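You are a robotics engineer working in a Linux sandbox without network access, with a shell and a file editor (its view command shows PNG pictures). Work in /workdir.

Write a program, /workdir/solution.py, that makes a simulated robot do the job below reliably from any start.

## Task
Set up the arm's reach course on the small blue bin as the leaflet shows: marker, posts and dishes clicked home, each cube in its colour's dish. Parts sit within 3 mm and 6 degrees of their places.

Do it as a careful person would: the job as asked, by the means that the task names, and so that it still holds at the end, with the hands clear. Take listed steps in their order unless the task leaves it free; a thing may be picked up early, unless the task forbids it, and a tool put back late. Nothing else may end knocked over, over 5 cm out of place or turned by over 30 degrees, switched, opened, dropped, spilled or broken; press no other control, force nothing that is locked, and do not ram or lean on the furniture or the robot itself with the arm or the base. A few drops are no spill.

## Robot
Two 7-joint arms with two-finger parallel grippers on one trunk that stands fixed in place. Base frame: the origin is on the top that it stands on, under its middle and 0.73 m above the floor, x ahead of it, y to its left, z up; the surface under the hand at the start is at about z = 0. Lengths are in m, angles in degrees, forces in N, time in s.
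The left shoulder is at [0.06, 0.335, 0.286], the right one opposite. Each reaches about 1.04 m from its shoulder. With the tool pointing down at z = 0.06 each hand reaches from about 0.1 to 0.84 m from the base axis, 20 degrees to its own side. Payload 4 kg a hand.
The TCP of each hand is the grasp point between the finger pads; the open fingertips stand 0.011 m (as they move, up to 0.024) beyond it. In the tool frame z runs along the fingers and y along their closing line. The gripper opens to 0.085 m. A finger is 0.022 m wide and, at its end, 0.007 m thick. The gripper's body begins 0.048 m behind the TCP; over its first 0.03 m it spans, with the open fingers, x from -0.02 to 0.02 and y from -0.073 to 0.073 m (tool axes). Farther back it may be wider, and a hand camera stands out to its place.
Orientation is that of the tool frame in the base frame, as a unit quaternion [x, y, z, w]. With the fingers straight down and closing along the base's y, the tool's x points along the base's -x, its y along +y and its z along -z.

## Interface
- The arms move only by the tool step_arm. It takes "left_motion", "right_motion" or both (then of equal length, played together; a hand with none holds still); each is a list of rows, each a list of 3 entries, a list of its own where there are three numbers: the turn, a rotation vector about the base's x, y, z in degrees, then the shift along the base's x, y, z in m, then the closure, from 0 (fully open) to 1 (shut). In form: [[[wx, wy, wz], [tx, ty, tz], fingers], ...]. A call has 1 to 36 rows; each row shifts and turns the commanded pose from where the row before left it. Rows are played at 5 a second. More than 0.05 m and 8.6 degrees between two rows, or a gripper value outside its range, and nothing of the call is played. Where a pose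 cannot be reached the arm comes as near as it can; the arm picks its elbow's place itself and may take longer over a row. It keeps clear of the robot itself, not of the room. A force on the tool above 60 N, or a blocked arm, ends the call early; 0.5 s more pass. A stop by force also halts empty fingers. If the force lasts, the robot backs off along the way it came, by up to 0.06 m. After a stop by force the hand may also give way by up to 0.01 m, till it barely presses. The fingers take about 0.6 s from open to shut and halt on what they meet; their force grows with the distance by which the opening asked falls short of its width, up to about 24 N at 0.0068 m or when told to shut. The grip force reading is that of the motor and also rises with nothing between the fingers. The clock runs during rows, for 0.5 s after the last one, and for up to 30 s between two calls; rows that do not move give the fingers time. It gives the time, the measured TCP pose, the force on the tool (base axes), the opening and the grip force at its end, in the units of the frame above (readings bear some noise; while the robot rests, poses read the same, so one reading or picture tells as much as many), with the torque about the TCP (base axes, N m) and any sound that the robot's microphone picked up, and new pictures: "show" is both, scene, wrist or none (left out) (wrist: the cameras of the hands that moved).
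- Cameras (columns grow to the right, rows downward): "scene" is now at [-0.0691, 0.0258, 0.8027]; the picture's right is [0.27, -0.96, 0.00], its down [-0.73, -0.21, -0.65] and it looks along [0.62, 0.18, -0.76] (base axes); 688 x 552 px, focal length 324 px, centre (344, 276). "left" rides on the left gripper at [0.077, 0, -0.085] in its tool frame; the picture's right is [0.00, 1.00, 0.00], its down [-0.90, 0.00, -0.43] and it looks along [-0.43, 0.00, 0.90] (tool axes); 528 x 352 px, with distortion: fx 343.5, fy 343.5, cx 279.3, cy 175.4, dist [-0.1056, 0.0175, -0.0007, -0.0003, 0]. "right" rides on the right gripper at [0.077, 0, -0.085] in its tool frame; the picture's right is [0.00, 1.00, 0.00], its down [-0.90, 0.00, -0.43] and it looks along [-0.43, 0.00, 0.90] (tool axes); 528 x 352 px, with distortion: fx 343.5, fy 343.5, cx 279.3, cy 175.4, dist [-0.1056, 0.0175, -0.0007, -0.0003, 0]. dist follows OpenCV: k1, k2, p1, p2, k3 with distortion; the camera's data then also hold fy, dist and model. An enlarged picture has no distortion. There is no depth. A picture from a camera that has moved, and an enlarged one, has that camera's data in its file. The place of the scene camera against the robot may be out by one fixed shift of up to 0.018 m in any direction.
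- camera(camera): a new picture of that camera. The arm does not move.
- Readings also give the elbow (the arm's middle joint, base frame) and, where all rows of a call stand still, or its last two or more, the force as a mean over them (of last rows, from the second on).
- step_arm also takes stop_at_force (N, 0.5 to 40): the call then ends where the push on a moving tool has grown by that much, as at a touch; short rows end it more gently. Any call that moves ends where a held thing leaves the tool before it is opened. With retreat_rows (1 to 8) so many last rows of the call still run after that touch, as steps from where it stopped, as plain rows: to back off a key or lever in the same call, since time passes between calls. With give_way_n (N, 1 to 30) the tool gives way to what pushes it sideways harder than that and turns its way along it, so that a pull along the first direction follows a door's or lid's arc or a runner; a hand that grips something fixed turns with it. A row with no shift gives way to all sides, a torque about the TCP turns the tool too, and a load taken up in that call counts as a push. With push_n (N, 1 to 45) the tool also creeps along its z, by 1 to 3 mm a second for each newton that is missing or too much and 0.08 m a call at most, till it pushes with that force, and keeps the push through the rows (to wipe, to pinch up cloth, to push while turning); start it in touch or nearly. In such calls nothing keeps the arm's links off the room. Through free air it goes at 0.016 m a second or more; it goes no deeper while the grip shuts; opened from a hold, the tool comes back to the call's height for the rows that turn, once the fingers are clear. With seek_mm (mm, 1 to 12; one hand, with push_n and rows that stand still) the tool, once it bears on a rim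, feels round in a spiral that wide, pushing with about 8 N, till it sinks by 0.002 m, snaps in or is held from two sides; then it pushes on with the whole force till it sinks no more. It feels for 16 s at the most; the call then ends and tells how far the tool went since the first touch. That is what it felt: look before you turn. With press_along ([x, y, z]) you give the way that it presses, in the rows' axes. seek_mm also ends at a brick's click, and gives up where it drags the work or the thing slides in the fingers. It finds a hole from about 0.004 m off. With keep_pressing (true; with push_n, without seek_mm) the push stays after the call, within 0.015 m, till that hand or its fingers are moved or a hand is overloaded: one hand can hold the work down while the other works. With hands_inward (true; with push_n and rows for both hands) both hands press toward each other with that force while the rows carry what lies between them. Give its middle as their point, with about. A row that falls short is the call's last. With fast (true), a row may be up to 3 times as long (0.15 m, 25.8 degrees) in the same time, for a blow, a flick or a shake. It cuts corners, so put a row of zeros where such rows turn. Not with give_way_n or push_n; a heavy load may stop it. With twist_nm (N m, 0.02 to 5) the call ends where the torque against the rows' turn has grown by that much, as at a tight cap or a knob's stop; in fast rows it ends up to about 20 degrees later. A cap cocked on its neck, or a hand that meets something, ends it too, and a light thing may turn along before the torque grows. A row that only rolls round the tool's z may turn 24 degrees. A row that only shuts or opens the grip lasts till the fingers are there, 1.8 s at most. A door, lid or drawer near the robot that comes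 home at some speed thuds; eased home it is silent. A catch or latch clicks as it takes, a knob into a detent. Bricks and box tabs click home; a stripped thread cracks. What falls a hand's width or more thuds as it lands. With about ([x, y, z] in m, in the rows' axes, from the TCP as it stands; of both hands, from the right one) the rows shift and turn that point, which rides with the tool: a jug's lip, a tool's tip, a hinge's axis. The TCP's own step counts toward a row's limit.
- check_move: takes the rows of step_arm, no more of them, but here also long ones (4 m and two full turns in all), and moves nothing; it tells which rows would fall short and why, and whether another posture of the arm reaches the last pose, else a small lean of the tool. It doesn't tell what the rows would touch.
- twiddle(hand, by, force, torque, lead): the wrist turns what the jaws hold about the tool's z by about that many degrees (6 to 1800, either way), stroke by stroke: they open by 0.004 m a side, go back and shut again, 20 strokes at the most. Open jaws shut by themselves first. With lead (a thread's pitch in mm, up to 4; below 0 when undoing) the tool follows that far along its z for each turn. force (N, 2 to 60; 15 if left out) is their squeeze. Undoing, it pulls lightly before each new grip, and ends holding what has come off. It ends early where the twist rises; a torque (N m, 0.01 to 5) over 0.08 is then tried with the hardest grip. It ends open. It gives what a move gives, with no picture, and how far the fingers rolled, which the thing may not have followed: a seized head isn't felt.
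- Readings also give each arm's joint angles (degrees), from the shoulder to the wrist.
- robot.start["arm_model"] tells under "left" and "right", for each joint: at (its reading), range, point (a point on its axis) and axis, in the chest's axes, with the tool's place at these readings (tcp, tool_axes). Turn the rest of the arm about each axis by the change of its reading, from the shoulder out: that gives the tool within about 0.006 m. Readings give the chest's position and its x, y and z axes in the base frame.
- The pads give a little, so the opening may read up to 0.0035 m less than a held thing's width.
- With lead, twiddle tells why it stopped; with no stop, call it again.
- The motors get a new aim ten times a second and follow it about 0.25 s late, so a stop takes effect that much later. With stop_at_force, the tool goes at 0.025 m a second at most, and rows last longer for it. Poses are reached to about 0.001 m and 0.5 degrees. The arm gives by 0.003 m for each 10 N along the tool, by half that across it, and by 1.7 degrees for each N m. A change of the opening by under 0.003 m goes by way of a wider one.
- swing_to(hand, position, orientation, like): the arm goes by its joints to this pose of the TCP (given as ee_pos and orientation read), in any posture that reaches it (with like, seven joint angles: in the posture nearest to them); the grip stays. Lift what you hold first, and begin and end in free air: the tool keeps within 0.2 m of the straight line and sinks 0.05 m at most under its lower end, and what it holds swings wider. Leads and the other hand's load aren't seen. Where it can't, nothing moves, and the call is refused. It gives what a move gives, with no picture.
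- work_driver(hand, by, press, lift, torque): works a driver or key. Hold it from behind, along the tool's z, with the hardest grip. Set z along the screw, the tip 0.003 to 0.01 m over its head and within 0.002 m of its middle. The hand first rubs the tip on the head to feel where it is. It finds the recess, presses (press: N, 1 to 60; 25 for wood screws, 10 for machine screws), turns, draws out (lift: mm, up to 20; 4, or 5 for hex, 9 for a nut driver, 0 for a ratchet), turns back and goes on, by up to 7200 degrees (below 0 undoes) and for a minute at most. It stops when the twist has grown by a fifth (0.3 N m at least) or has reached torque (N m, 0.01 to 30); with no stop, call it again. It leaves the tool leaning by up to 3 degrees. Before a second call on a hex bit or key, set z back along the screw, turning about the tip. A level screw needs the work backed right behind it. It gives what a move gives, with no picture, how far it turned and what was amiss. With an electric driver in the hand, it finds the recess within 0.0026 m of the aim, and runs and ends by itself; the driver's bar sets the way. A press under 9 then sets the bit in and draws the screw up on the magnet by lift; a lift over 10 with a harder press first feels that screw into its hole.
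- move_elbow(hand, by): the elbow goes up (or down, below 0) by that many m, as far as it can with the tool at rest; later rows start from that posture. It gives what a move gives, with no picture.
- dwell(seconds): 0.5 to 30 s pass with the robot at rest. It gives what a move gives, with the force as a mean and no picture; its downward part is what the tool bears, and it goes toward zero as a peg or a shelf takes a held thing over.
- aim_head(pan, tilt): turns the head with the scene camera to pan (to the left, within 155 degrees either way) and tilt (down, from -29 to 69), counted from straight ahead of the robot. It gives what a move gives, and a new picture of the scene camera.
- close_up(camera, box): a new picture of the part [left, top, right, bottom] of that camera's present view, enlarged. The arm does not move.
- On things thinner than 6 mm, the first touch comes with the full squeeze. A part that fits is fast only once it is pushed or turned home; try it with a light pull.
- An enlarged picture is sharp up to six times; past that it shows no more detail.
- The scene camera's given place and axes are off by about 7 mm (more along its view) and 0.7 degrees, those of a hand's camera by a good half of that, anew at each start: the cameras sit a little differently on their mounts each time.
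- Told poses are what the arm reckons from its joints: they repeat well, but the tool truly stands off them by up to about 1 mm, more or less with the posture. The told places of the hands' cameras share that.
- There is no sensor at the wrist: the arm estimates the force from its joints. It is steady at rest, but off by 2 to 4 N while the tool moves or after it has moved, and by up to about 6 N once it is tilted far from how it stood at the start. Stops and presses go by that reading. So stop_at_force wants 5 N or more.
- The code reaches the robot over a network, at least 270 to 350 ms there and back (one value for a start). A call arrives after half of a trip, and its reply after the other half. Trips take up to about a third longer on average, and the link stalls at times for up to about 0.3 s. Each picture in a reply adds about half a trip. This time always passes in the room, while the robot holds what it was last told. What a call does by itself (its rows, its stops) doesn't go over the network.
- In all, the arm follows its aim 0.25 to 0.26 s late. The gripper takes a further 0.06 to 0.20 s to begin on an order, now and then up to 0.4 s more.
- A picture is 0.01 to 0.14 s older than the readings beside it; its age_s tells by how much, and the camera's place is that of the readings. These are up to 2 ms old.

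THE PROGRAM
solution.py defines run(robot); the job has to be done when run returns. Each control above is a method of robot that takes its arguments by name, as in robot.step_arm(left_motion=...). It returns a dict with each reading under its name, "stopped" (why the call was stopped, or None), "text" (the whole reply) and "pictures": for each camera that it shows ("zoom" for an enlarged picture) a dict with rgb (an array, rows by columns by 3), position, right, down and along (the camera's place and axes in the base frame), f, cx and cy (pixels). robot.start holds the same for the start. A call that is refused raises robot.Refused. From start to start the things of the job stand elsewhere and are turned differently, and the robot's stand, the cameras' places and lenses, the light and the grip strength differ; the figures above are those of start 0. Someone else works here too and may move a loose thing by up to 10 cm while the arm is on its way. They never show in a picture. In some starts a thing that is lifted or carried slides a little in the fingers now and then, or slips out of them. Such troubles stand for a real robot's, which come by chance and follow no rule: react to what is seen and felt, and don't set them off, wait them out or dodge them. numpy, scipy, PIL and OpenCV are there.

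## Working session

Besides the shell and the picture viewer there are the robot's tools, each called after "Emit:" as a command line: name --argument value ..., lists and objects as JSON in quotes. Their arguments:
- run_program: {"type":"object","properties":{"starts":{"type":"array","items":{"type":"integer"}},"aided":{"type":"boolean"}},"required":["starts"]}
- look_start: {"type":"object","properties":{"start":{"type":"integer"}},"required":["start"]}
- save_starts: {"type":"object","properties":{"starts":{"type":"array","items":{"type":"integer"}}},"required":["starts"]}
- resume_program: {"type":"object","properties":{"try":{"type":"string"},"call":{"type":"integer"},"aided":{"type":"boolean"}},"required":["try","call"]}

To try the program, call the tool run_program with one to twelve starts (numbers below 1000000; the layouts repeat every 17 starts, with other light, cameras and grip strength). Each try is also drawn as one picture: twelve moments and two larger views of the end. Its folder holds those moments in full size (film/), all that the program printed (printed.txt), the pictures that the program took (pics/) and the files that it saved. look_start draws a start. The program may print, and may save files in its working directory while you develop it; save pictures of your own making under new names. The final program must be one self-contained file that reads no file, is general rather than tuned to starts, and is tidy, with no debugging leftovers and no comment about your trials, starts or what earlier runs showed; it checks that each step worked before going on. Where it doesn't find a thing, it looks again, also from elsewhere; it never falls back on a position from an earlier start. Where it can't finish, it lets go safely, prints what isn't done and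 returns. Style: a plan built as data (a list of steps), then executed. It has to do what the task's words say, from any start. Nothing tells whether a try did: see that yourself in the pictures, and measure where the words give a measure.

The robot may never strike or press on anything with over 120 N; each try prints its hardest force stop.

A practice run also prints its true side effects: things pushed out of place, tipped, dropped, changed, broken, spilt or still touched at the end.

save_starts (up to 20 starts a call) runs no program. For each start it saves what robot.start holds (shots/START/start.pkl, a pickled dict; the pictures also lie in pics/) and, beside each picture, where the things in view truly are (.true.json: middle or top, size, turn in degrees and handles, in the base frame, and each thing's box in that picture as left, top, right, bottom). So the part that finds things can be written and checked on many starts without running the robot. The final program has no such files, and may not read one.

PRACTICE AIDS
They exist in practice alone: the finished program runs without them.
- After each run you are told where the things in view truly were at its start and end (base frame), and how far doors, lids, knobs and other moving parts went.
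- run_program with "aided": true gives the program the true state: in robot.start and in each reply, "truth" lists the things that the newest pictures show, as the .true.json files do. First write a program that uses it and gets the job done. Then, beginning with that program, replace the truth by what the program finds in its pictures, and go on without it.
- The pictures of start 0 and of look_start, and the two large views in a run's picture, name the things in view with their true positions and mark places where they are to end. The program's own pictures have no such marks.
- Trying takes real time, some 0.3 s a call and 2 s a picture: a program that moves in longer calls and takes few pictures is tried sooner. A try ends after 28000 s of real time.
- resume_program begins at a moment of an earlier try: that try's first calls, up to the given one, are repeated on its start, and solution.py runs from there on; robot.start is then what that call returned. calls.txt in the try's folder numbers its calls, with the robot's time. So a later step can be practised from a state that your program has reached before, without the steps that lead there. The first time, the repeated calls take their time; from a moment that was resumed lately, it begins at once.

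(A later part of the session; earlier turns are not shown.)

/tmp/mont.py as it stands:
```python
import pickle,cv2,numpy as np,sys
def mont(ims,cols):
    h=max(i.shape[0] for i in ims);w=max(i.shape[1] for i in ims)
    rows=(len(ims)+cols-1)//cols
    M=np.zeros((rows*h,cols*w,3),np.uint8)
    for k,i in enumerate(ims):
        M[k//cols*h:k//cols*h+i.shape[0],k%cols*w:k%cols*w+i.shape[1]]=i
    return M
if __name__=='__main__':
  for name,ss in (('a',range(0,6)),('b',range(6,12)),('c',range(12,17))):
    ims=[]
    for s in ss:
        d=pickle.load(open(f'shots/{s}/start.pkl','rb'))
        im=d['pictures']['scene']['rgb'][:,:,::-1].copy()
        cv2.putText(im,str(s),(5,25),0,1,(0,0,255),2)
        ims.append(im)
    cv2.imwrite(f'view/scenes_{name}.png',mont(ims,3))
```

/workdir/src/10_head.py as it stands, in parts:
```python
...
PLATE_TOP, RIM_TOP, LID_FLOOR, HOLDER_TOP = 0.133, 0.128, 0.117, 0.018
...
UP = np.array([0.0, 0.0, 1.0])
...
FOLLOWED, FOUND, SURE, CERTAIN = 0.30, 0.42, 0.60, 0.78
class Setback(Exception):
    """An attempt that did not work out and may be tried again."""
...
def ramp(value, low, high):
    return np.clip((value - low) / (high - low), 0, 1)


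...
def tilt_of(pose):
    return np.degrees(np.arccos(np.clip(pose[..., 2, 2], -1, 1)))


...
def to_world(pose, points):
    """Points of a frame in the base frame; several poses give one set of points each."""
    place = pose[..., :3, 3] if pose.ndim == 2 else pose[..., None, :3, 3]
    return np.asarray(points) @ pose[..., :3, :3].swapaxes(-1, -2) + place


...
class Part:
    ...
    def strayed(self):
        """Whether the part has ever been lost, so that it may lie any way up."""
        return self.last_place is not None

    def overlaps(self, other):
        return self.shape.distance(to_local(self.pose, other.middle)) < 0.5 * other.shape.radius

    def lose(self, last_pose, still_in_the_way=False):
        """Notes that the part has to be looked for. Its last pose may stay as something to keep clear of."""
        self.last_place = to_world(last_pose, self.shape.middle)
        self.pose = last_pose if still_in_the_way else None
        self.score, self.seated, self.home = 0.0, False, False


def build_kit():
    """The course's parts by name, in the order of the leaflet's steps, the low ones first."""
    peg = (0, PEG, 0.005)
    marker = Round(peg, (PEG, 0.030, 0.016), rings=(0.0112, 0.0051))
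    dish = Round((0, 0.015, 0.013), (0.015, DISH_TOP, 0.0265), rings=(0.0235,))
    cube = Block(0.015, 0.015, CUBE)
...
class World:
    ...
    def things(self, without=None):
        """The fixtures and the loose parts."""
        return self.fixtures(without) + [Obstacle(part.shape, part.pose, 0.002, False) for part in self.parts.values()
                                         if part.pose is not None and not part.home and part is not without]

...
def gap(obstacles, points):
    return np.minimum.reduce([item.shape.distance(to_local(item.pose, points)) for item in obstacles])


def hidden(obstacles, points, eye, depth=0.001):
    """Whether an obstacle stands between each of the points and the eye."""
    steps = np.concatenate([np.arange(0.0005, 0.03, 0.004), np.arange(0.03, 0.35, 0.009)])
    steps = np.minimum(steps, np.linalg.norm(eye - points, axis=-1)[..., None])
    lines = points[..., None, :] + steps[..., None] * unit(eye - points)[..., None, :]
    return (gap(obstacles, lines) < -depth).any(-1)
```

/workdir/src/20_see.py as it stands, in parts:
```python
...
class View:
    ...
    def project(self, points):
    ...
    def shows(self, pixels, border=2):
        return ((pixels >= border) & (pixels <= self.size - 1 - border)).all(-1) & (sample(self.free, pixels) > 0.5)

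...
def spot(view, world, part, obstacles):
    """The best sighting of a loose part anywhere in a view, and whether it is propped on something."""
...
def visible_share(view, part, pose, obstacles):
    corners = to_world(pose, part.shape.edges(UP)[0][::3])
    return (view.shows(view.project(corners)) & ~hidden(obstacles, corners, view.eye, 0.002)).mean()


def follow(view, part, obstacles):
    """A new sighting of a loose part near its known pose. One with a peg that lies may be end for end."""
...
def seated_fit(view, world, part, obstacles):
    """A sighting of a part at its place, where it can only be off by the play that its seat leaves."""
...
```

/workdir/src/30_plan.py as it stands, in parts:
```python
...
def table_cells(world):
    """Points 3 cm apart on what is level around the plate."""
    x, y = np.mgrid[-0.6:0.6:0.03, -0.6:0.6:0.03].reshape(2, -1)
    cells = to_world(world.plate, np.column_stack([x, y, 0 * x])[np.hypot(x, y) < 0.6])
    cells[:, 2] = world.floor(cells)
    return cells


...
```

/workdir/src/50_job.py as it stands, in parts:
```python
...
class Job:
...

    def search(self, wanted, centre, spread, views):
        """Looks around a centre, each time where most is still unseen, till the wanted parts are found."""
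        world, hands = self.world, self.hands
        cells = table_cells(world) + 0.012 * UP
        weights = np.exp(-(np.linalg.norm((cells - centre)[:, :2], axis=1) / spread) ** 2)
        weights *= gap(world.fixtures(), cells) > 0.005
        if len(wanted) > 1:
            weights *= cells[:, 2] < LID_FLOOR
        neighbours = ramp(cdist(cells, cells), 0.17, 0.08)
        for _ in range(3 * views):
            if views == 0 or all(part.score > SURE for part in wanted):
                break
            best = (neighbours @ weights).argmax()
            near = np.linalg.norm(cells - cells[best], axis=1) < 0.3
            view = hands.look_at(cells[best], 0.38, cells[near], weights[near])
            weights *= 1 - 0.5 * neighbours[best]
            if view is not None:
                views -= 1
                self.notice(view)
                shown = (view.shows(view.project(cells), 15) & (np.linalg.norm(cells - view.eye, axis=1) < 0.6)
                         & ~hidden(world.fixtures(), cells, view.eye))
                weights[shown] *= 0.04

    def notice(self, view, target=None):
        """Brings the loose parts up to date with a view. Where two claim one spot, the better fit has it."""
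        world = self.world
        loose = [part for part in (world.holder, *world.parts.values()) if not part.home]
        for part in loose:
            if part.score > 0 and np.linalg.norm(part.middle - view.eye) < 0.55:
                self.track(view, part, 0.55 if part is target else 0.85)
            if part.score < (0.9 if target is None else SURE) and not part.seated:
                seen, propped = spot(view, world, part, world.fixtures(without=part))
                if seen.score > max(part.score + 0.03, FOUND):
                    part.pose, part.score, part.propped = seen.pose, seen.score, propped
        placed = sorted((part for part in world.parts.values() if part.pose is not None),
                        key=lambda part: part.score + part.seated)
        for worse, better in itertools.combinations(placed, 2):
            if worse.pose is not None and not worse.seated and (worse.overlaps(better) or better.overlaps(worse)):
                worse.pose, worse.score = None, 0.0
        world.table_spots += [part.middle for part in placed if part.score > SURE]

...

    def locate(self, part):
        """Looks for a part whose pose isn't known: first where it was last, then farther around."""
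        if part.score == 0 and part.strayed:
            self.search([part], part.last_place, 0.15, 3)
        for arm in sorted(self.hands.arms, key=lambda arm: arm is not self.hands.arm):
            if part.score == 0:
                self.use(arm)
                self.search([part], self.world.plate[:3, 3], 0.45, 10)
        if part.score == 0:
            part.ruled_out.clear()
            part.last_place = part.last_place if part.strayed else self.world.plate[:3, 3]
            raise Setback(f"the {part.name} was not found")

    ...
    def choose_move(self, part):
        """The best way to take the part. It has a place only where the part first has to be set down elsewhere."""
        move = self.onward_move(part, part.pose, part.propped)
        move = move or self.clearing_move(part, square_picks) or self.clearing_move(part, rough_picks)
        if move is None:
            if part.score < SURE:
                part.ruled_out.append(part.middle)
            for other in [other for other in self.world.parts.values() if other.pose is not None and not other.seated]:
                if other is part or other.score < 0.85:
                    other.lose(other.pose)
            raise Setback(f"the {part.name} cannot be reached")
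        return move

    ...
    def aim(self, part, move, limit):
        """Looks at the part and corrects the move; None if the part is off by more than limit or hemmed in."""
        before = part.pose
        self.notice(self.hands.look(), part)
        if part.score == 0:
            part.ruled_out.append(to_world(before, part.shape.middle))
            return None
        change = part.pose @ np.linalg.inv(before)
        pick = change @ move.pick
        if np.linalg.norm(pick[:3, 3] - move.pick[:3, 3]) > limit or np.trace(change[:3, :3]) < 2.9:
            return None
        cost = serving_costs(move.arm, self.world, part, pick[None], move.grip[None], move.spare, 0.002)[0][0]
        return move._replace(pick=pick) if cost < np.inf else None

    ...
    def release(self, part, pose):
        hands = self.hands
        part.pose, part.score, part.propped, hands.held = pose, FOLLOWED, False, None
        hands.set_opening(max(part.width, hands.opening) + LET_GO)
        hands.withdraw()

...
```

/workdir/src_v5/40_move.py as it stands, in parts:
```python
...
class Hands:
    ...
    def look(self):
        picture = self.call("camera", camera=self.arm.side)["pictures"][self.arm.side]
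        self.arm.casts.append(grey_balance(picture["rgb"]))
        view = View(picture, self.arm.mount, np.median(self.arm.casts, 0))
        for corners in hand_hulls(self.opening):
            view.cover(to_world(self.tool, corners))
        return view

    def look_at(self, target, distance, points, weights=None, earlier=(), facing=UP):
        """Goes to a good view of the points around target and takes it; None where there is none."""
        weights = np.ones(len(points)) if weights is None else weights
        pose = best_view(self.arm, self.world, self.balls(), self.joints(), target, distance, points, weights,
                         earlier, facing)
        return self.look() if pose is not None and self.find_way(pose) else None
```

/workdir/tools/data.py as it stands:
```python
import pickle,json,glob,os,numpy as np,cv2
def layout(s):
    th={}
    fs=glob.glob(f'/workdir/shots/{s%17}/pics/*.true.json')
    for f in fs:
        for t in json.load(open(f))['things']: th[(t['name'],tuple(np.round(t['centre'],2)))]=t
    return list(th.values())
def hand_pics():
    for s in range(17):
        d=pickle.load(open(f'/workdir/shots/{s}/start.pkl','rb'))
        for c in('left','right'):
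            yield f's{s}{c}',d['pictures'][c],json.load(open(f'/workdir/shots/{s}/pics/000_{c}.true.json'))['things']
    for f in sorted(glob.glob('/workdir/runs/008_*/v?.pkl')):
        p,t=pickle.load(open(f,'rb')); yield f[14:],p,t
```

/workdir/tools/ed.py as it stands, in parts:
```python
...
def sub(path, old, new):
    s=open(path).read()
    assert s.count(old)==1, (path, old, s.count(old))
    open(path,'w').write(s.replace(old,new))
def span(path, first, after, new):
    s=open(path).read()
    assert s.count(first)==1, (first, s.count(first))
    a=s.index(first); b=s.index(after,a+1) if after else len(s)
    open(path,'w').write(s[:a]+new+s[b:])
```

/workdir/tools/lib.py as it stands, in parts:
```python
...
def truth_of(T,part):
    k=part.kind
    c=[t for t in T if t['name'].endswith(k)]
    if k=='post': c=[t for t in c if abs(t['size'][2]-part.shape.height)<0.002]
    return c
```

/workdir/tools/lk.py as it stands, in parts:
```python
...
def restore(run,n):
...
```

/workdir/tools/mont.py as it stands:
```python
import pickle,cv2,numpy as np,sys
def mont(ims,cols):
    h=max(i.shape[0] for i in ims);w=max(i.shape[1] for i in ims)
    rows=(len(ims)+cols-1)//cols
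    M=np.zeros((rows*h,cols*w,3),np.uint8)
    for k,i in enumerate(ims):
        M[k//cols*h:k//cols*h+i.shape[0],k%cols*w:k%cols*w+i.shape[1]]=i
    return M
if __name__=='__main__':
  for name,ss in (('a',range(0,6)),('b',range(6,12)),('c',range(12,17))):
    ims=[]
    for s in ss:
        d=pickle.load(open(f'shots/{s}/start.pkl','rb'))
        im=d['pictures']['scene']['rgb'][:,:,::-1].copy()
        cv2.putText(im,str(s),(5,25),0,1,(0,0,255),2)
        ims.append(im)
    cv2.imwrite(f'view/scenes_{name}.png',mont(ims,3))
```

```bash
cd /workdir; cat tools/t_plan.py tools/t_drop.py tools/t_why.py tools/ed.py tools/summ.py tools/endt.py
```

```text
import sys; sys.path.insert(0,'/workdir/tools')
from t_why import *
for s in map(int,sys.argv[1:]):
    J,k=setup(s); W=J.world; H=J.hands; out='%d:'%s; t0=time.time()
    W.table_spots += [*to_world(W.plate, [(x * 0.08, y * 0.14, 0) for x in (-1, 1) for y in (-1, 1)]), *(arm.shoulder for arm in H.arms)]
    for p in W.parts.values():
        if p.pose is not None:
          try:
            m=J.choose_move(p)
            if m.arm is not H.arm:
                H.state={**H.state,H.arm.side+'_joint angles':np.degrees(H.arm.inverse(H.arm.parking[None])[0][0])}; H.select(m.arm); m.arm.calibrated=True
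            a=np.degrees(np.arctan2(m.grip[0,2],-m.grip[2,2]))
            o=' %s%s a%d c%.1f%s'%(''.join(w[:1] for w in p.name.split()),'' if m.arm.side=='left' else '(R)',round(a),m.cost,' SIDE%s'%m.place[:2,3].round(2) if m.place is not None else '')
            hand=np.concatenate([finger_balls(p.width+m.spare),body_balls(p.width+m.spare)])
            q1=m.arm.inverse(approach(m.pick)[-1:])[0][0]
            r1=Router(m.arm,W.obstacles(),hand,H.joints(),q1).route()
            pl_=[m] if m.place is not None else place_options(m,W,p,spun(p,W.goal(p)))
            q2=m.arm.inverse(approach(pl_[0].place)[-1:])[0][0]
            r2=Router(m.arm,W.obstacles(p),np.concatenate([hand,load_balls(p,m.grip)]),q1,q2).route()
            o+=' r%s%s'%tuple('X' if x is None else len(x)-1 for x in(r1,r2))
            H.state={**H.state,m.arm.side+'_joint angles':np.degrees(q2)}
            if m.cost>2.5 or 'X' in o or 'R' in o or m.spare!=0.016: out+=o+' sp%d |'%(m.spare*1000)
          except Setback as e: out+=' !!'+str(e)
        p.pose=W.goal(p); p.home=True
    print(out,'%.0fs'%(time.time()-t0),flush=True)
"""random dropped poses -> can the planner get the part home?"""
import sys; sys.path.insert(0,'/workdir/tools')
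from t_why import *
rng=np.random.default_rng(int(sys.argv[1]))
for name,tilt in eval(sys.argv[2]):
  out=[]
  for trial in range(int(sys.argv[3])):
    s=int(rng.integers(17)); J,k=setup(s); W=J.world; H=J.hands
    W.table_spots += [*to_world(W.plate, [(x * 0.08, y * 0.14, 0) for x in (-1, 1) for y in (-1, 1)]), *(arm.shoulder for arm in H.arms)]
    p=W.parts[name]
    if p.pose is None: continue
    for q in W.parts.values():
        if q is p: break
        q.pose=W.goal(q); q.home=True
    a,b=p.middle,W.goal(p)[:3,3]
    for _ in range(500):
        c=a+(b-a)*rng.random()+rng.normal(0,0.04,3); c[2]=W.floor(c)
        pose=resting_pose(p.shape,turn('z',rng.random()*6.28)@turn('y',np.radians(tilt)),c)
        if gap(W.things(without=p),to_world(pose,p.shape.edges(UP)[0])).min()>-0.0005: break
    seq=[]; p.pose=pose; p.score=.9; n=0; t0=time.time()
    try:
        while n<4:
            m=J.choose_move(p)
            if m.place is None: break
            n+=1; q=m.place@m.grip; seq.append('%s a%.0f t%.0f>%.0f %.0f>%.0f c%.1f'%(m.arm.side[0],np.degrees(np.arctan2(m.grip[0,2],-m.grip[2,2])),180-tilt_of(m.pick),180-tilt_of(m.place),tilt_of(p.pose),tilt_of(q),m.cost))
            if p.kind=='dish' and tilt_of(q)>45:
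                ax=unit(np.cross(UP,q[:3,2])); R=Rotation.from_rotvec(-ax*np.radians(tilt_of(q)-42)).as_matrix()@q[:3,:3]
                q=resting_pose(p.shape,R,to_world(q,p.shape.middle)*(1,1,0))
            p.pose=q
        r=str(n)
    except Setback as e: r='X%d'%n
    if len(sys.argv)>4: print('   ',s,c.round(2),r,' | '.join(seq),'%.0fs'%(time.time()-t0),flush=True)
    out.append(r+{0:'',PLATE_TOP:'p',LID_FLOOR:'l',HOLDER_TOP:'h'}[c[2]]+('(%d:%.0fmm)'%(s,1000*(gap(W.things(without=p),to_world(pose,p.shape.middle)))) if r[0] in 'X4' else ''))
  print(name,tilt,' '.join(out),flush=True)
import sys; sys.path.insert(0,'/workdir/tools')
from lib import *
class R: Refused=KeyError
def setup(s,upto=None):
    d=pickle.load(open(f'/workdir/shots/{s}/start.pkl','rb')); r=R(); r.start=d
    J=Job(r); W=J.world; H=J.hands; A=layout(s); W.stay_high=False
    g=lambda n:[t for t in A if n in t['name']]
    pl=g('peg plate')[0]; W.plate=level_pose(*pl['centre'][:2],PLATE_TOP,np.radians(pl['yaw']))
    if g('leaflet'): t=g('leaflet')[0]; W.leaflet=level_pose(*t['centre'][:2],0,np.radians(t['yaw']))@make_pose(place=(0,-0.0965,0))
    elif s==3: W.leaflet=level_pose(-0.11,0.10,0,np.radians(90))
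    else: W.leaflet=W.plate@make_pose(place=(0,0.30,-PLATE_TOP))
    if g('holder'): t=g('holder')[0]; W.holder.pose=level_pose(*t['centre'][:2],0,np.radians(t['yaw']))
    pool={k:g('target '+k) for k in('dish','cube')}
    for p in W.parts.values():
        c=(pool[p.kind] and [pool[p.kind].pop()]) if p.kind in pool else truth_of(A,p)
        if not c: continue
        t=c[0]; Rm=turn('z',np.radians(t['yaw']))@turn('y',np.radians(t['tilt']))
        p.pose=make_pose(Rm,np.array(t['centre'])-Rm@[0,0,p.shape.height/2]); p.score=1; W.table_spots.append(p.middle)
    for a in H.arms: H.state={**H.state,a.side+'_joint angles':np.degrees(a.inverse(a.parking[None])[0][0])}
    H.arm.calibrated=True; H.select(H.arm)
    for p in W.parts.values():
        if p.name==upto: break
        if upto: p.pose=W.goal(p); p.home=True
    return J,bool(g('leaflet'))
if __name__=='__main__':
  ims=[]
  for s,n in [(3,'yellow cube'),(3,'orange cube'),(8,'orange dish'),(10,'start marker'),(13,'green cube'),(14,'orange cube'),(16,'start marker'),(16,'pink cube'),(1,'start marker')]:
    J,k=setup(s,n); W=J.world; p=W.parts[n]
    x,y=np.meshgrid(np.arange(-.2,.2,.001),np.arange(.2,-.2,-.001)); im=np.zeros(x.shape+(3,),np.uint8)
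    for z in np.arange(0.005,0.3,0.01):
        pts=np.stack([x+p.middle[0],y+p.middle[1],0*x+z],-1)[::2,::2]
        m=cv2.resize(np.uint8(gap(W.obstacles()[1:],pts)<0),None,fx=2,fy=2,interpolation=0)>0
        im[m[:len(im),:len(im)]]=(90+z*550,120,255-z*800)
    picks=J.picks(p,p.pose,SQUARE_STYLES)
    print(s,n,p.middle.round(3),'leaflet known',k,'picks',[(q.arm.side[0],round(np.degrees(np.arctan2(q.grip[0,2],-q.grip[2,2]))),round(q.cost,1)) for q in picks[:6]])
    cv2.putText(im,f'{s} {n}',(5,15),0,0.5,(255,255,255)); ims.append(im[:400,:400])
  ims.append(ims[0]*0)
  cv2.imwrite('view/a.png',np.vstack([np.hstack(ims[:5]),np.hstack(ims[5:10])]))
H,S,P,M,J,D=[f'/workdir/src/{n}.py' for n in('10_head','20_see','30_plan','40_move','50_job','90_dev')]
def sub(path, old, new):
    s=open(path).read()
    assert s.count(old)==1, (path, old, s.count(old))
    open(path,'w').write(s.replace(old,new))
def span(path, first, after, new):
    s=open(path).read()
    assert s.count(first)==1, (first, s.count(first))
    a=s.index(first); b=s.index(after,a+1) if after else len(s)
    open(path,'w').write(s[:a]+new+s[b:])
"""summ.py RUN : compact summary of a batch"""
import sys,re; sys.path.insert(0,'/workdir/tools')
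from lib import *
def judge(T):
    """T: truth things at the end -> offsets from the places in the plate's frame"""
    pl=[t for t in T if t['name']=='small bin lid'][0]; W=World(build_kit())
    best=None
    for flip in (0,180,.4,-.4,180.4,179.6):
        W.plate=level_pose(*pl['centre'][:2],PLATE_TOP,np.radians(pl['yaw']+flip)); out=[]
        for p in W.parts.values():
            g=to_world(W.goal(p),[0,0,p.shape.height/2]); c=[t for t in T if t['name'].endswith(p.kind)]
            if not c: out.append((p.name,999,0,0)); continue
            t=min(c,key=lambda t:np.linalg.norm(g-t['centre']))
            out.append((p.name,1000*np.linalg.norm(g-t['centre']),t.get('tilt',0),abs((t.get('yaw',pl['yaw'])-pl['yaw']+45)%90-45) if p.kind=='cube' else 0))
        if best is None or sum(o[1] for o in out)<sum(o[1] for o in best): best=out
    return best
if __name__=='__main__':
  for d in sorted(glob.glob(f'/workdir/runs/{sys.argv[1]}_*'),key=lambda d:int(d.split('start')[1])):
    L=open(d+'/log.txt').read().split('\n'); L=[l for l in L if l.strip()]
    n=lambda k:sum(k in l for l in L)
    print('##',d[14:],'t',L[-1][:6],'looks',n('  look'),'moves',n(' move '),'side',n('SIDE'),'probes',n('pushed'),'slidelooks',n('   slide'),'replan',n('REPLAN'),'lost',n('LOST'),'right' if n('calibrated right') else '')
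    step=''
    for l in L:
        if '==' in l: step=l.split('==')[1].split('#')[0].replace('put in the ','').strip()
        if any(k in l for k in('SETBACK','DROP','RECOVER','Error','REFUSED','SIDE','SETTLED','REGRIP','posture differs','short by')) or ('heard' in l and 'heard None' not in l and 'heard snap' not in l): print('   ',step,'|',re.sub(r'stopped in row . \(\w+ hand\): ','',l)[:170])
    fs=sorted(glob.glob(d+'/look*.pkl'))
    for f in fs[::-1][:6]:
        T=pickle.load(open(f,'rb'))['truth']
        if T and any(t['name']=='small bin lid' for t in T) and sum(t['name'].endswith('cube') for t in T)>=3:
            print('    end',f[-7:-4],' '.join('%s%s:%.1f/%d%s'%(o[0][0],o[0].split()[1][0].upper(),o[1],o[2],'/%d'%o[3] if 'cube' in o[0] else '') for o in judge(T))); break
"""endt.py RUN : true offsets at the end, in the frame that the pegged parts give"""
import sys; sys.path.insert(0,'/workdir/tools')
from lib import *
def frame(T,W):
    ps=[p for p in W.parts.values() if p.pegged]; a=[];b=[]
    for p in ps:
        c=[t for t in truth_of(T,p) if t['centre'][2]>0.13]
        if c: a.append(p.seat[:2]); b.append(c[0]['centre'][:2])
    if len(a)<3: return None
    a,b=np.array(a),np.array(b); A=a-a.mean(0);B=b-b.mean(0)
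    yaw=np.arctan2((A[:,0]*B[:,1]-A[:,1]*B[:,0]).sum(),(A*B).sum()); R=turn('z',yaw)[:2,:2]
    return level_pose(*(b.mean(0)-R@a.mean(0)),PLATE_TOP,yaw)
def judge(T):
    W=World(build_kit()); W.plate=frame(T,W)
    if W.plate is None: return None
    out=[]
    for p in W.parts.values():
        g=to_world(W.goal(p),[0,0,p.shape.height/2]); c=[t for t in T if t['name'].endswith(p.kind)]
        if not c: out.append((p.name,999,0,0)); continue
        t=min(c,key=lambda t:np.linalg.norm(g-t['centre']))
        out.append((p.name,1000*np.linalg.norm((g-t['centre'])[:2]),t.get('tilt',0),abs((t.get('yaw',0)-np.degrees(yaw_of(W.plate))+45)%90-45) if p.kind=='cube' else 0))
    return out,W
def line(out): return ' '.join('%s%s:%.1f/%d%s'%(o[0][0],o[0].split()[1][0].upper(),o[1],o[2],'/%d'%o[3] if 'cube' in o[0] else '') for o in out)
if __name__=='__main__':
  for r in sys.argv[1:]:
    for d in sorted(glob.glob(f'/workdir/runs/{r}_*')):
        for f in sorted(glob.glob(d+'/look*.pkl'))[::-1][:6]:
            T=pickle.load(open(f,'rb'))['truth']
            if T and sum(t['name'].endswith('cube') and t['centre'][2]>0.15 for t in T)>=4 and judge(T):
                o,W=judge(T); pl=[t for t in T if t['name']=='peg plate']; lid=[t for t in T if t['name']=='small bin lid']
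                print(d[14:],line(o),[(t['name'][-5:],(1000*to_local(W.plate,t['centre'])).round(1).tolist(),t['tilt']) for t in pl+lid]); break
```

```bash
cd /workdir; cp -r src src_v6a; cat > /tmp/e1.py <<'EOF'
import sys; sys.path.insert(0,'/workdir/tools')
from ed import *
span(J,'    def search(self, wanted','    def locate(self','''    def search(self, wanted, centre, spread, views):
        """Looks around a centre, each time where most is still unseen, till the wanted parts are found."""
        world, hands = self.world, self.hands
        cells, fixtures = table_cells(world) + 0.012 * UP, world.fixtures()
        corners = cells[:, None] + 0.02 * np.array([[1, 0, 0], [-1, 0, 0], [0, 1, 0], [0, -1, 0]])
        covered, room = gap(fixtures, corners) < 0.005, gap(fixtures, cells)
        weights = np.exp(-(np.linalg.norm((cells - centre)[:, :2], axis=1) / spread) ** 2) * (room > 0.005)
        weights *= cells[:, 2] < LID_FLOOR if len(wanted) > 1 else np.where(room < 0.03, 3, 1)
        neighbours = ramp(cdist(cells, cells), 0.17, 0.08)
        for _ in range(3 * views):
            if views == 0 or all(part.score > SURE for part in wanted):
                break
            best = (neighbours @ weights).argmax()
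            near = np.linalg.norm(cells - cells[best], axis=1) < 0.3
            view = hands.look_at(cells[best], 0.38, cells[near], weights[near])
            weights *= 1 - 0.5 * neighbours[best]
            if view is not None:
                views -= 1
                self.notice(view)
                shown = view.shows(view.project(corners), 5) & ~hidden(fixtures, corners, view.eye)
                weights[(shown | covered).all(1) & (np.linalg.norm(cells - view.eye, axis=1) < 0.6)] *= 0.04

    def notice(self, view, target=None):
        """Brings the loose parts up to date with a view. Where two claim one spot, the newer or better fit has it."""
        world = self.world
        loose = [part for part in (world.holder, *world.parts.values()) if not part.home]
        fits = {part: self.track(view, part, 0.55 if part is target else 0.85) for part in loose}
        for part in loose:
            known = fits[part] + 0.07 if part is target else part.score
            if known < (0.9 if target is None else CERTAIN if part is target else SURE) and not part.seated:
                seen, propped = spot(view, world, part, world.fixtures(without=part))
                if seen.score > max(known + 0.03, FOUND):
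                    part.pose, part.score, part.propped, fits[part] = seen.pose, seen.score, propped, seen.score
        placed = sorted((part for part in world.parts.values() if part.pose is not None),
                        key=lambda part: (part.seated, max(fits.get(part, 0), SURE), part.score))
        for worse, better in itertools.combinations(placed, 2):
            if worse.pose is not None and not worse.seated and (worse.overlaps(better) or better.overlaps(worse)):
                worse.lose(worse.pose)
        world.table_spots += [part.middle for part in placed if part.score > SURE]

    def track(self, view, part, plain):
        """Measures a known part anew and tells how well it fits. It is gone if missing from a plain enough view."""
        if part.score == 0 or np.linalg.norm(part.middle - view.eye) > 0.55:
            return 0.0
        obstacles = self.world.things(without=part)
        share = visible_share(view, part, part.pose, obstacles)
        if share < plain - 0.15:
            return 0.0
        seen = seated_fit(view, self.world, part, obstacles) if part.seated else follow(view, part, obstacles)
        if seen.score > FOLLOWED:
            part.pose, part.score = seen.pose, max(part.score, seen.score * seen.alone, FOLLOWED)
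        elif share > plain:
            part.lose(part.pose, still_in_the_way=part.score > SURE)
        return seen.score * seen.alone

''')
sub(J,'self.search([part], part.last_place, 0.15, 3)','self.search([part], part.last_place, 0.15, 6)')
EOF
python3 /tmp/e1.py; cat tools/lib.py; grep -n "aim\|look0" runs/014_start71/log.txt | head -30
```

```text
import sys,time,glob; sys.path.insert(0,'/workdir/tools')
from data import *
SRC=''.join(open(f).read()+'\n' for f in sorted(glob.glob('/workdir/src/[1-5]*.py')))
open('/tmp/src_all.py','w').write(SRC)
exec(compile(SRC,'/tmp/src_all.py','exec'))
def truth_of(T,part):
    k=part.kind
    c=[t for t in T if t['name'].endswith(k)]
    if k=='post': c=[t for t in c if abs(t['size'][2]-part.shape.height)<0.002]
    return c
3:  15.6   look001 #7
4:  18.6   look002 #9
5:  22.8   look003 #12
8:  28.8   look004 #15
9:  41.7   look005 #18
10:  47.7   look006 #20
11:  52.5   look007 #22
13:  56.1   look008 #24
14:  64.2   look009 #26
15:  71.3   look010 #28
16:  74.6   look011 #30
20:  79.9   look012 #33
21:  79.9    aim ok s0.96 at[0.117, -0.181, 0.015] err[-0.3, -0.6, 0.0] tilt0.0/0 moved [0.1, -0.1, 0.0]
22:  84.3   look013 #35
23:  84.3    aim ok s0.96 at[0.117, -0.18, 0.015] err[0.1, -0.1, 0.0] tilt0.0/0 moved [0.5, 0.5, 0.0]
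25:  87.9   look014 #38
27:  93.9   look015 #41
29:  98.5   look016 #43
32: 107.4   look017 #48
37: 114.3   look018 #51
38: 114.3    aim ok s0.94 at[0.108, -0.118, 0.025] err[0.6, -1.1, 0.0] tilt0.0/0 moved [0.1, -0.0, 0.0]
39: 118.7   look019 #53
40: 118.7    aim ok s0.94 at[0.108, -0.118, 0.025] err[0.6, -0.8, 0.0] tilt0.0/0 moved [-0.0, 0.3, 0.0]
42: 122.4   look020 #56
44: 128.0   look021 #59
46: 132.5   look022 #61
50: 144.7   look023 #68
55: 149.2   look024 #71
56: 149.2    aim ok s0.91 at[0.355, -0.106, 0.038] err[0.0, -0.8, 0.0] tilt0.0/0 moved [0.6, -0.3, 0.0]
57: 153.5   look025 #73
```

```bash
cd /workdir; cat > /tmp/e2.py <<'EOF'
import sys; sys.path.insert(0,'/workdir/tools')
from ed import *
sub(J,'worse.lose(worse.pose)','worse.pose, worse.score = None, 0.0')
sub(J,'known = fits[part] + 0.07 if part is target else part.score','known = fits[part] + 0.07 if part is target and fits[part] else part.score')
EOF
python3 /tmp/e2.py
cat > tools/t_aim.py <<'EOF'
"""t_aim.py run... : replay notice on the aim looks"""
import sys,re; sys.path.insert(0,'/workdir/tools')
from lk import *
def aims(run):
    name=None; n=None
    for l in open(f'/workdir/runs/{run}/log.txt'):
        m=re.search(r' move (\w+ \w+)',l)
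        if m: name=m.group(1)
        m=re.search(r'look(\d+)',l)
        if m: n=int(m.group(1))
        if '   aim ' in l: yield n,name,l.strip()
if __name__=='__main__':
  for run in sys.argv[1:]:
    lows=[]
    for n,name,l in aims(run):
        J,d=restore(run,n); p=J.world.parts[name]; rec={}
        if p.pose is None: continue
        old=J.track
        def tr(v,q,pl):
            r=old(v,q,pl)
            if q is p: rec['fit']=r; rec['pose']=q.pose
            return r
        J.track=tr; t0=time.time(); J.notice(d['view'],p); dt=time.time()-t0
        T=truth_of(d['truth'] or [],p)
        def err(pose):
            if pose is None or not T: return None
            m=to_world(pose,[0,0,p.shape.height/2]); t=min(T,key=lambda t:np.linalg.norm(m-t['centre']))
            return round(1000*np.linalg.norm(m-t['centre']),1),round(float(tilt_of(pose))),t['tilt']
        lows.append(round(rec['fit'],2))
        if p.pose is not rec['pose']: print('  ',run,n,name,'fit%.2f'%rec['fit'],err(rec['pose']),'-> %.2f'%p.score,err(p.pose),'%.0fs'%dt,flush=True)
    print(run,sorted(lows)[:10],flush=True)
EOF
export OMP_NUM_THREADS=1; (python3 tools/t_aim.py 014_start71 014_start48 013_start30 013_start31 015_start38 015_start43 > /tmp/a1.txt 2>&1 &  python3 tools/t_aim.py 014_start33 014_start41 013_start42 013_start54 015_start36 015_start39 > /tmp/a2.txt 2>&1; wait); cat /tmp/a1.txt /tmp/a2.txt
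```

```text
014_start71 [np.float64(0.31), np.float64(0.32), np.float64(0.5), np.float64(0.61), np.float64(0.73), np.float64(0.73), np.float64(0.78), np.float64(0.84), np.float64(0.84), np.float64(0.85)]
   014_start48 43 start marker fit0.07 (np.float64(1.3), 90, 90) -> 0.44 (np.float64(69.3), 115, 90) 4s
014_start48 [np.float64(0.0), np.float64(0.0), np.float64(0.07), np.float64(0.55), np.float64(0.66), np.float64(0.72), np.float64(0.73), np.float64(0.76), np.float64(0.83), np.float64(0.85)]
013_start30 [np.float64(0.48), np.float64(0.5), np.float64(0.52), np.float64(0.56), np.float64(0.62), np.float64(0.64), np.float64(0.66), np.float64(0.83), np.float64(0.84), np.float64(0.85)]
   013_start31 19 start marker fit0.48 (np.float64(0.8), 0, 180) -> 0.78 (np.float64(0.7), 180, 180) 1s
   013_start31 29 yellow post fit0.00 (np.float64(104.9), 90, 90) -> 0.70 (np.float64(1.5), 90, 90) 0s
   013_start31 39 yellow post fit0.49 (np.float64(3.4), 90, 90) -> 0.67 (np.float64(1.9), 90, 90) 0s
   013_start31 62 yellow post fit0.31 (np.float64(11.1), 90, 90) -> 0.65 (np.float64(1.3), 90, 90) 0s
013_start31 [np.float64(0.0), np.float64(0.31), np.float64(0.48), np.float64(0.49), np.float64(0.64), np.float64(0.66), np.float64(0.67), np.float64(0.68), np.float64(0.69), np.float64(0.7)]
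   015_start38 11 start marker fit0.43 (np.float64(0.4), 0, 180) -> 0.88 (np.float64(0.6), 180, 180) 1s
   015_start38 12 start marker fit0.42 (np.float64(0.5), 0, 180) -> 0.84 (np.float64(0.8), 180, 180) 1s
   015_start38 14 start marker fit0.44 (np.float64(0.7), 0, 180) -> 0.82 (np.float64(0.8), 180, 180) 1s
   015_start38 15 start marker fit0.49 (np.float64(0.6), 0, 180) -> 0.87 (np.float64(0.9), 180, 180) 1s
   015_start38 17 start marker fit0.41 (np.float64(0.9), 0, 180) -> 0.68 (np.float64(1.0), 180, 180) 1s
   015_start38 18 start marker fit0.32 (np.float64(1.1), 0, 180) -> 0.71 (np.float64(0.8), 180, 180) 1s
   015_start38 19 start marker fit0.44 (np.float64(7.3), 0, 180) -> 0.71 (np.float64(0.9), 180, 180) 1s
   015_start38 20 start marker fit0.39 (np.float64(8.0), 0, 180) -> 0.78 (np.float64(0.6), 180, 180) 1s
   015_start38 22 start marker fit0.33 None -> 0.69 None 1s
   015_start38 23 start marker fit0.35 None -> 0.69 None 1s
   015_start38 25 start marker fit0.40 None -> 0.74 None 1s
   015_start38 26 start marker fit0.38 None -> 0.68 None 1s
   015_start38 27 start marker fit0.44 None -> 0.74 None 1s
   015_start38 28 start marker fit0.38 None -> 0.78 None 1s
   015_start38 121 orange dish fit0.30 None -> 0.45 None 4s
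   015_start38 165 start marker fit0.26 None -> 0.82 None 1s
015_start38 [np.float64(0.0), np.float64(0.26), np.float64(0.3), np.float64(0.32), np.float64(0.33), np.float64(0.35), np.float64(0.38), np.float64(0.38), np.float64(0.39), np.float64(0.4)]
   015_start43 103 pink post fit0.62 (np.float64(12.7), 128, 90) -> 0.74 (np.float64(0.7), 90, 90) 0s
   015_start43 104 pink post fit0.65 (np.float64(8.8), 107, 90) -> 0.84 (np.float64(0.6), 90, 90) 0s
   015_start43 105 pink post fit0.56 (np.float64(4.4), 57, 90) -> 0.76 (np.float64(1.0), 90, 90) 1s
015_start43 [np.float64(0.5), np.float64(0.56), np.float64(0.6), np.float64(0.62), np.float64(0.64), np.float64(0.65), np.float64(0.68), np.float64(0.71), np.float64(0.71), np.float64(0.72)]
014_start33 [np.float64(0.73), np.float64(0.79), np.float64(0.86), np.float64(0.9), np.float64(0.92), np.float64(0.92), np.float64(0.92), np.float64(0.92), np.float64(0.94), np.float64(0.95)]
014_start41 [np.float64(0.63), np.float64(0.69), np.float64(0.81), np.float64(0.84), np.float64(0.85), np.float64(0.87), np.float64(0.88), np.float64(0.89), np.float64(0.91), np.float64(0.92)]
013_start42 [np.float64(0.0), np.float64(0.71), np.float64(0.8), np.float64(0.8), np.float64(0.82), np.float64(0.83), np.float64(0.84), np.float64(0.85), np.float64(0.87), np.float64(0.89)]
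013_start54 [np.float64(0.46), np.float64(0.61), np.float64(0.7), np.float64(0.78), np.float64(0.82), np.float64(0.83), np.float64(0.85), np.float64(0.85), np.float64(0.85), np.float64(0.85)]
   015_start36 66 orange dish fit0.43 (np.float64(4.9), 172, 180) -> 0.75 (np.float64(2.2), 180, 180) 3s
   015_start36 69 orange dish fit0.06 None -> 0.49 (np.float64(1.7), 0, 0) 3s
   015_start36 177 yellow cube fit0.00 (np.float64(64.6), 0, 0) -> 0.00 None 2s
   015_start36 285 yellow cube fit0.25 (np.float64(244.4), 20, 0) -> 0.44 (np.float64(245.6), 11, 0) 1s
   015_start36 286 yellow cube fit0.20 (np.float64(250.5), 10, 0) -> 0.47 (np.float64(301.5), 31, 0) 1s
   015_start36 287 yellow cube fit0.31 (np.float64(252.8), 7, 0) -> 0.44 (np.float64(213.7), 39, 0) 1s
015_start36 [np.float64(0.0), np.float64(0.0), np.float64(0.0), np.float64(0.06), np.float64(0.09), np.float64(0.11), np.float64(0.14), np.float64(0.14), np.float64(0.2), np.float64(0.2)]
   015_start39 123 yellow post fit0.09 None -> 0.67 (np.float64(341.0), 60, 90) 2s
   015_start39 124 yellow post fit0.01 (np.float64(341.3), 59, 90) -> 0.49 (np.float64(503.9), 72, 90) 1s
015_start39 [np.float64(0.0), np.float64(0.0), np.float64(0.01), np.float64(0.06), np.float64(0.07), np.float64(0.08), np.float64(0.08), np.float64(0.09), np.float64(0.09), np.float64(0.09)]
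```

```bash
cd /workdir; cat > /tmp/e2.py <<'EOF'
import sys; sys.path.insert(0,'/workdir/tools')
from ed import *
sub(J,'known = fits[part] + 0.07 if part is target and fits[part] else part.score','known = min(part.score, max(fits[part] + 0.07, SURE)) if part is target else part.score')
EOF
python3 /tmp/e2.py; export OMP_NUM_THREADS=1; python3 tools/lk.py view/a.png 3 1 014_start48 42 43 015_start39 123 124 015_start36 177 285; grep -n -B3 -A8 "look043" runs/014_start48/log.txt | cut -c1-200
```

```text
54- 282.5  move start marker right lean70 cost6.0 spare9 SIDE [ 0.41 -0.05  0.03] tilt 90->0 cpu30
55- 291.4   look042 #106
56- 291.4    aim ok s0.67 at[0.473, 0.011, 0.016] err[-1.1, -0.3, 0.0] tilt90.0/90 moved [0.4, -0.5, 0.0]
57: 296.1   look043 #108
58- 296.1    aim ok s0.67 at[0.473, 0.011, 0.016] err[-1.3, -0.3, 0.0] tilt90.0/90 moved [-0.2, 0.0, 0.0]
59- 299.8    closed 0.0312 24.7 [0.0, -0.8, -0.6]
60- 323.1  move start marker right lean30 cost2.4 spare16  cpu31
61- 327.2   look044 #121
62- 327.2    aim ok s0.96 at[0.419, -0.067, 0.015] err[-1.0, -0.3, -0.0] tilt0.0/0 moved [-1.3, -0.2, 0.0]
63- 331.6   look045 #123
64- 331.6    aim ok s0.96 at[0.419, -0.067, 0.015] err[-1.5, 0.1, -0.0] tilt0.0/0 moved [-0.4, 0.4, 0.0]
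65- 335.4    closed 0.032 25.2 [0.2, 1.1, 0.9]
```

View /workdir/view/a.png

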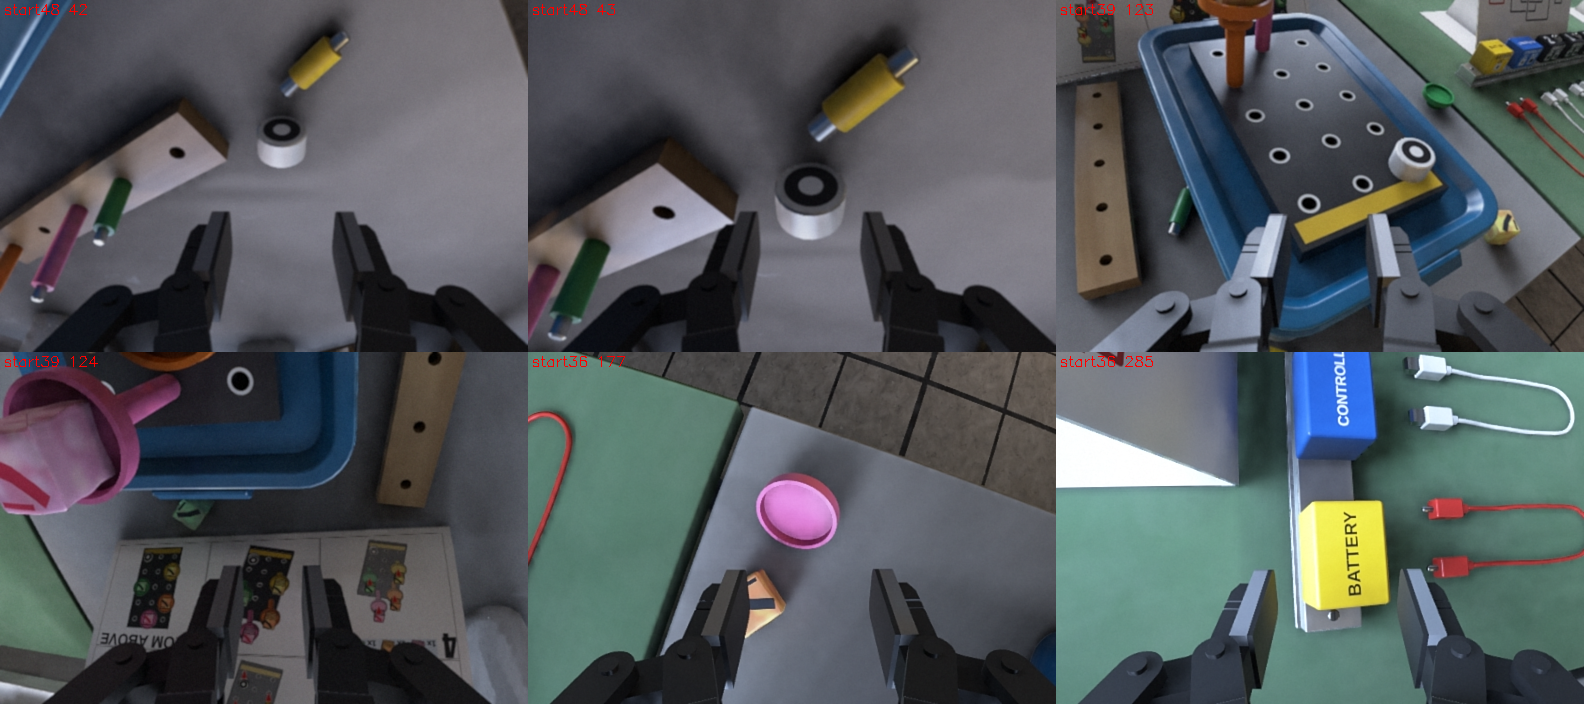

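```bash
cd /workdir; grep -h -B0 "aim ok s0.[0-5]" runs/01[1-5]*/log.txt -H | cut -c6-150 | head -70; grep -c "aim ok" runs/01[1-5]*/log.txt | tr '\n' ' '
```

```text
015_start36/log.txt:1994.5    aim ok s0.58 at[0.857, 0.664, 0.037] err[108.9, 217.8, 21.4] tilt20.1/0 dyaw43 moved [-2.7, 0.9, -0.6]

015_start36/log.txt:2021.4    aim ok s0.58 at[0.864, 0.669, 0.047] err[115.8, 222.6, 30.6] tilt6.4/0 dyaw34 moved [-0.4, 0.0, -0.1]

015_start36/log.txt:2033.7    aim ok s0.58 at[0.868, 0.674, 0.04] err[120.2, 228.4, 23.7] tilt1.7/0 dyaw42 moved [1.1, 2.0, -8.8]

015_start36/log.txt:2218.9    aim ok s0.58 at[0.858, 0.667, 0.03] err[110.3, 221.4, 14.1] tilt6.8/0 dyaw42 moved [-0.1, 0.7, -0.5]

015_start36/log.txt:2240.1    aim ok s0.58 at[0.856, 0.67, 0.027] err[108.2, 224.4, 10.8] tilt8.2/0 dyaw42 moved [-2.1, 3.0, -3.3]

015_start38/log.txt:1088.1    aim ok s0.56 at[0.779, 0.38, 0.015] tilt21.7 moved [0.2, -0.1, -0.1]

015_start39/log.txt: 231.2    aim ok s0.49 at[0.626, 0.126, 0.153] err[-6.9, 60.2, 145.1] tilt143.4/90 moved [0.7, 0.3, 0.1]

015_start39/log.txt: 235.8    aim ok s0.58 at[0.623, 0.128, 0.159] err[-10.4, 61.8, 150.6] tilt151.9/90 moved [-3.5, 1.8, 5.4]

015_start39/log.txt: 389.6    aim ok s0.51 at[0.712, 0.365, 0.008] err[79.0, 298.7, -0.5] tilt90.0/90 moved [0.8, -1.2, 0.0]

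015_start39/log.txt: 403.3    aim ok s0.51 at[0.713, 0.358, 0.008] err[79.7, 291.8, -0.5] tilt90.0/90 moved [-4.1, 8.5, 0.0]

015_start39/log.txt: 427.6    aim ok s0.51 at[0.709, 0.365, 0.008] err[76.4, 298.8, -0.5] tilt90.0/90 moved [-0.0, 0.2, 0.0]

015_start39/log.txt: 445.9    aim ok s0.51 at[0.709, 0.364, 0.008] err[76.4, 298.2, -0.5] tilt90.0/90 moved [-0.3, 0.6, 0.0]
runs/011_start0/log.txt:26 runs/011_start35/log.txt:31 runs/011_start37/log.txt:0 runs/011_start44/log.txt:31 runs/013_start30/log.txt:25 runs/013_start31/log.txt:25 runs/013_start42/log.txt:31 runs/013_start54/log.txt:32 runs/014_start33/log.txt:28 runs/014_start41/log.txt:26 runs/014_start48/log.txt:34 runs/014_start71/log.txt:35 runs/015_start36/log.txt:45 runs/015_start38/log.txt:70 runs/015_start39/log.txt:30 runs/015_start43/log.txt:35 
```

```bash
cd /workdir; cat > /tmp/e3.py <<'EOF'
import sys; sys.path.insert(0,'/workdir/tools')
from ed import *
sub(H,'''        """Whether the part has ever been lost, so that it may lie any way up."""
        return self.last_place is not None
''','''        """Whether the part has ever been lost or let go, so that it may lie any way up."""
        return self.last_place is not None

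    @property
    def credible(self):
        """Whether the sighting is good enough for a grip: a clear one, or a faint one near where the part strayed."""
        near = self.score > 0 and self.strayed and np.linalg.norm(self.middle - self.last_place) < 0.15
        return self.score > SURE or near
''')
sub(H,'''        self.score, self.seated, self.home = 0.0, False, False
''','''        self.score, self.seated, self.home = 0.0, False, False

    def forget(self, mistaken_pose=None):
        """Drops a sighting that has not held up. Where it was shown to be mistaken, the part isn't sought again."""
        if mistaken_pose is not None:
            self.ruled_out.append(to_world(mistaken_pose, self.shape.middle))
        self.pose, self.score = None, 0.0
''')
sub(J,'worse.pose, worse.score = None, 0.0','worse.forget()')
sub(J,'''        elif share > plain:
            part.lose(part.pose, still_in_the_way=part.score > SURE)
''','''        elif share > plain and part.credible:
            part.lose(part.pose, still_in_the_way=part.score > SURE)
        elif share > plain:
            part.forget()
''')
span(J,'''            if part.score < SURE:
                part.ruled_out.append(part.middle)''','''            raise Setback(f"the {part.name} cannot be reached")''','''            part.last_place = part.middle if part.score > SURE else part.last_place
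            part.forget(None if part.score > SURE else part.pose)
            for other in self.world.parts.values():
                other.pose = other.pose if other.score else None
''')
sub(J,'''        before = part.pose
        self.notice(self.hands.look(), part)
        if part.score == 0:
            part.ruled_out.append(to_world(before, part.shape.middle))
            return None
''','''        before, faint = part.pose, part.score <= SURE
        self.notice(self.hands.look(), part)
        if not part.credible:
            if faint:
                part.forget(before)
            return None
''')
sub(J,'''            part.ruled_out.append(part.middle)
            part.lose(part.pose)
            raise Setback(f"what''','''            part.forget(part.pose)
            raise Setback(f"what''')
sub(J,'''        part.pose, part.score, part.propped, hands.held = pose, FOLLOWED, False, None
''','''        part.pose, part.score, part.propped, hands.held = pose, FOLLOWED, False, None
        part.last_place = part.middle
''')
EOF
python3 /tmp/e3.py; grep -n "other.score\|other.pose" src/50_job.py
```

```text
215:                other.pose = other.pose if other.score else None
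```

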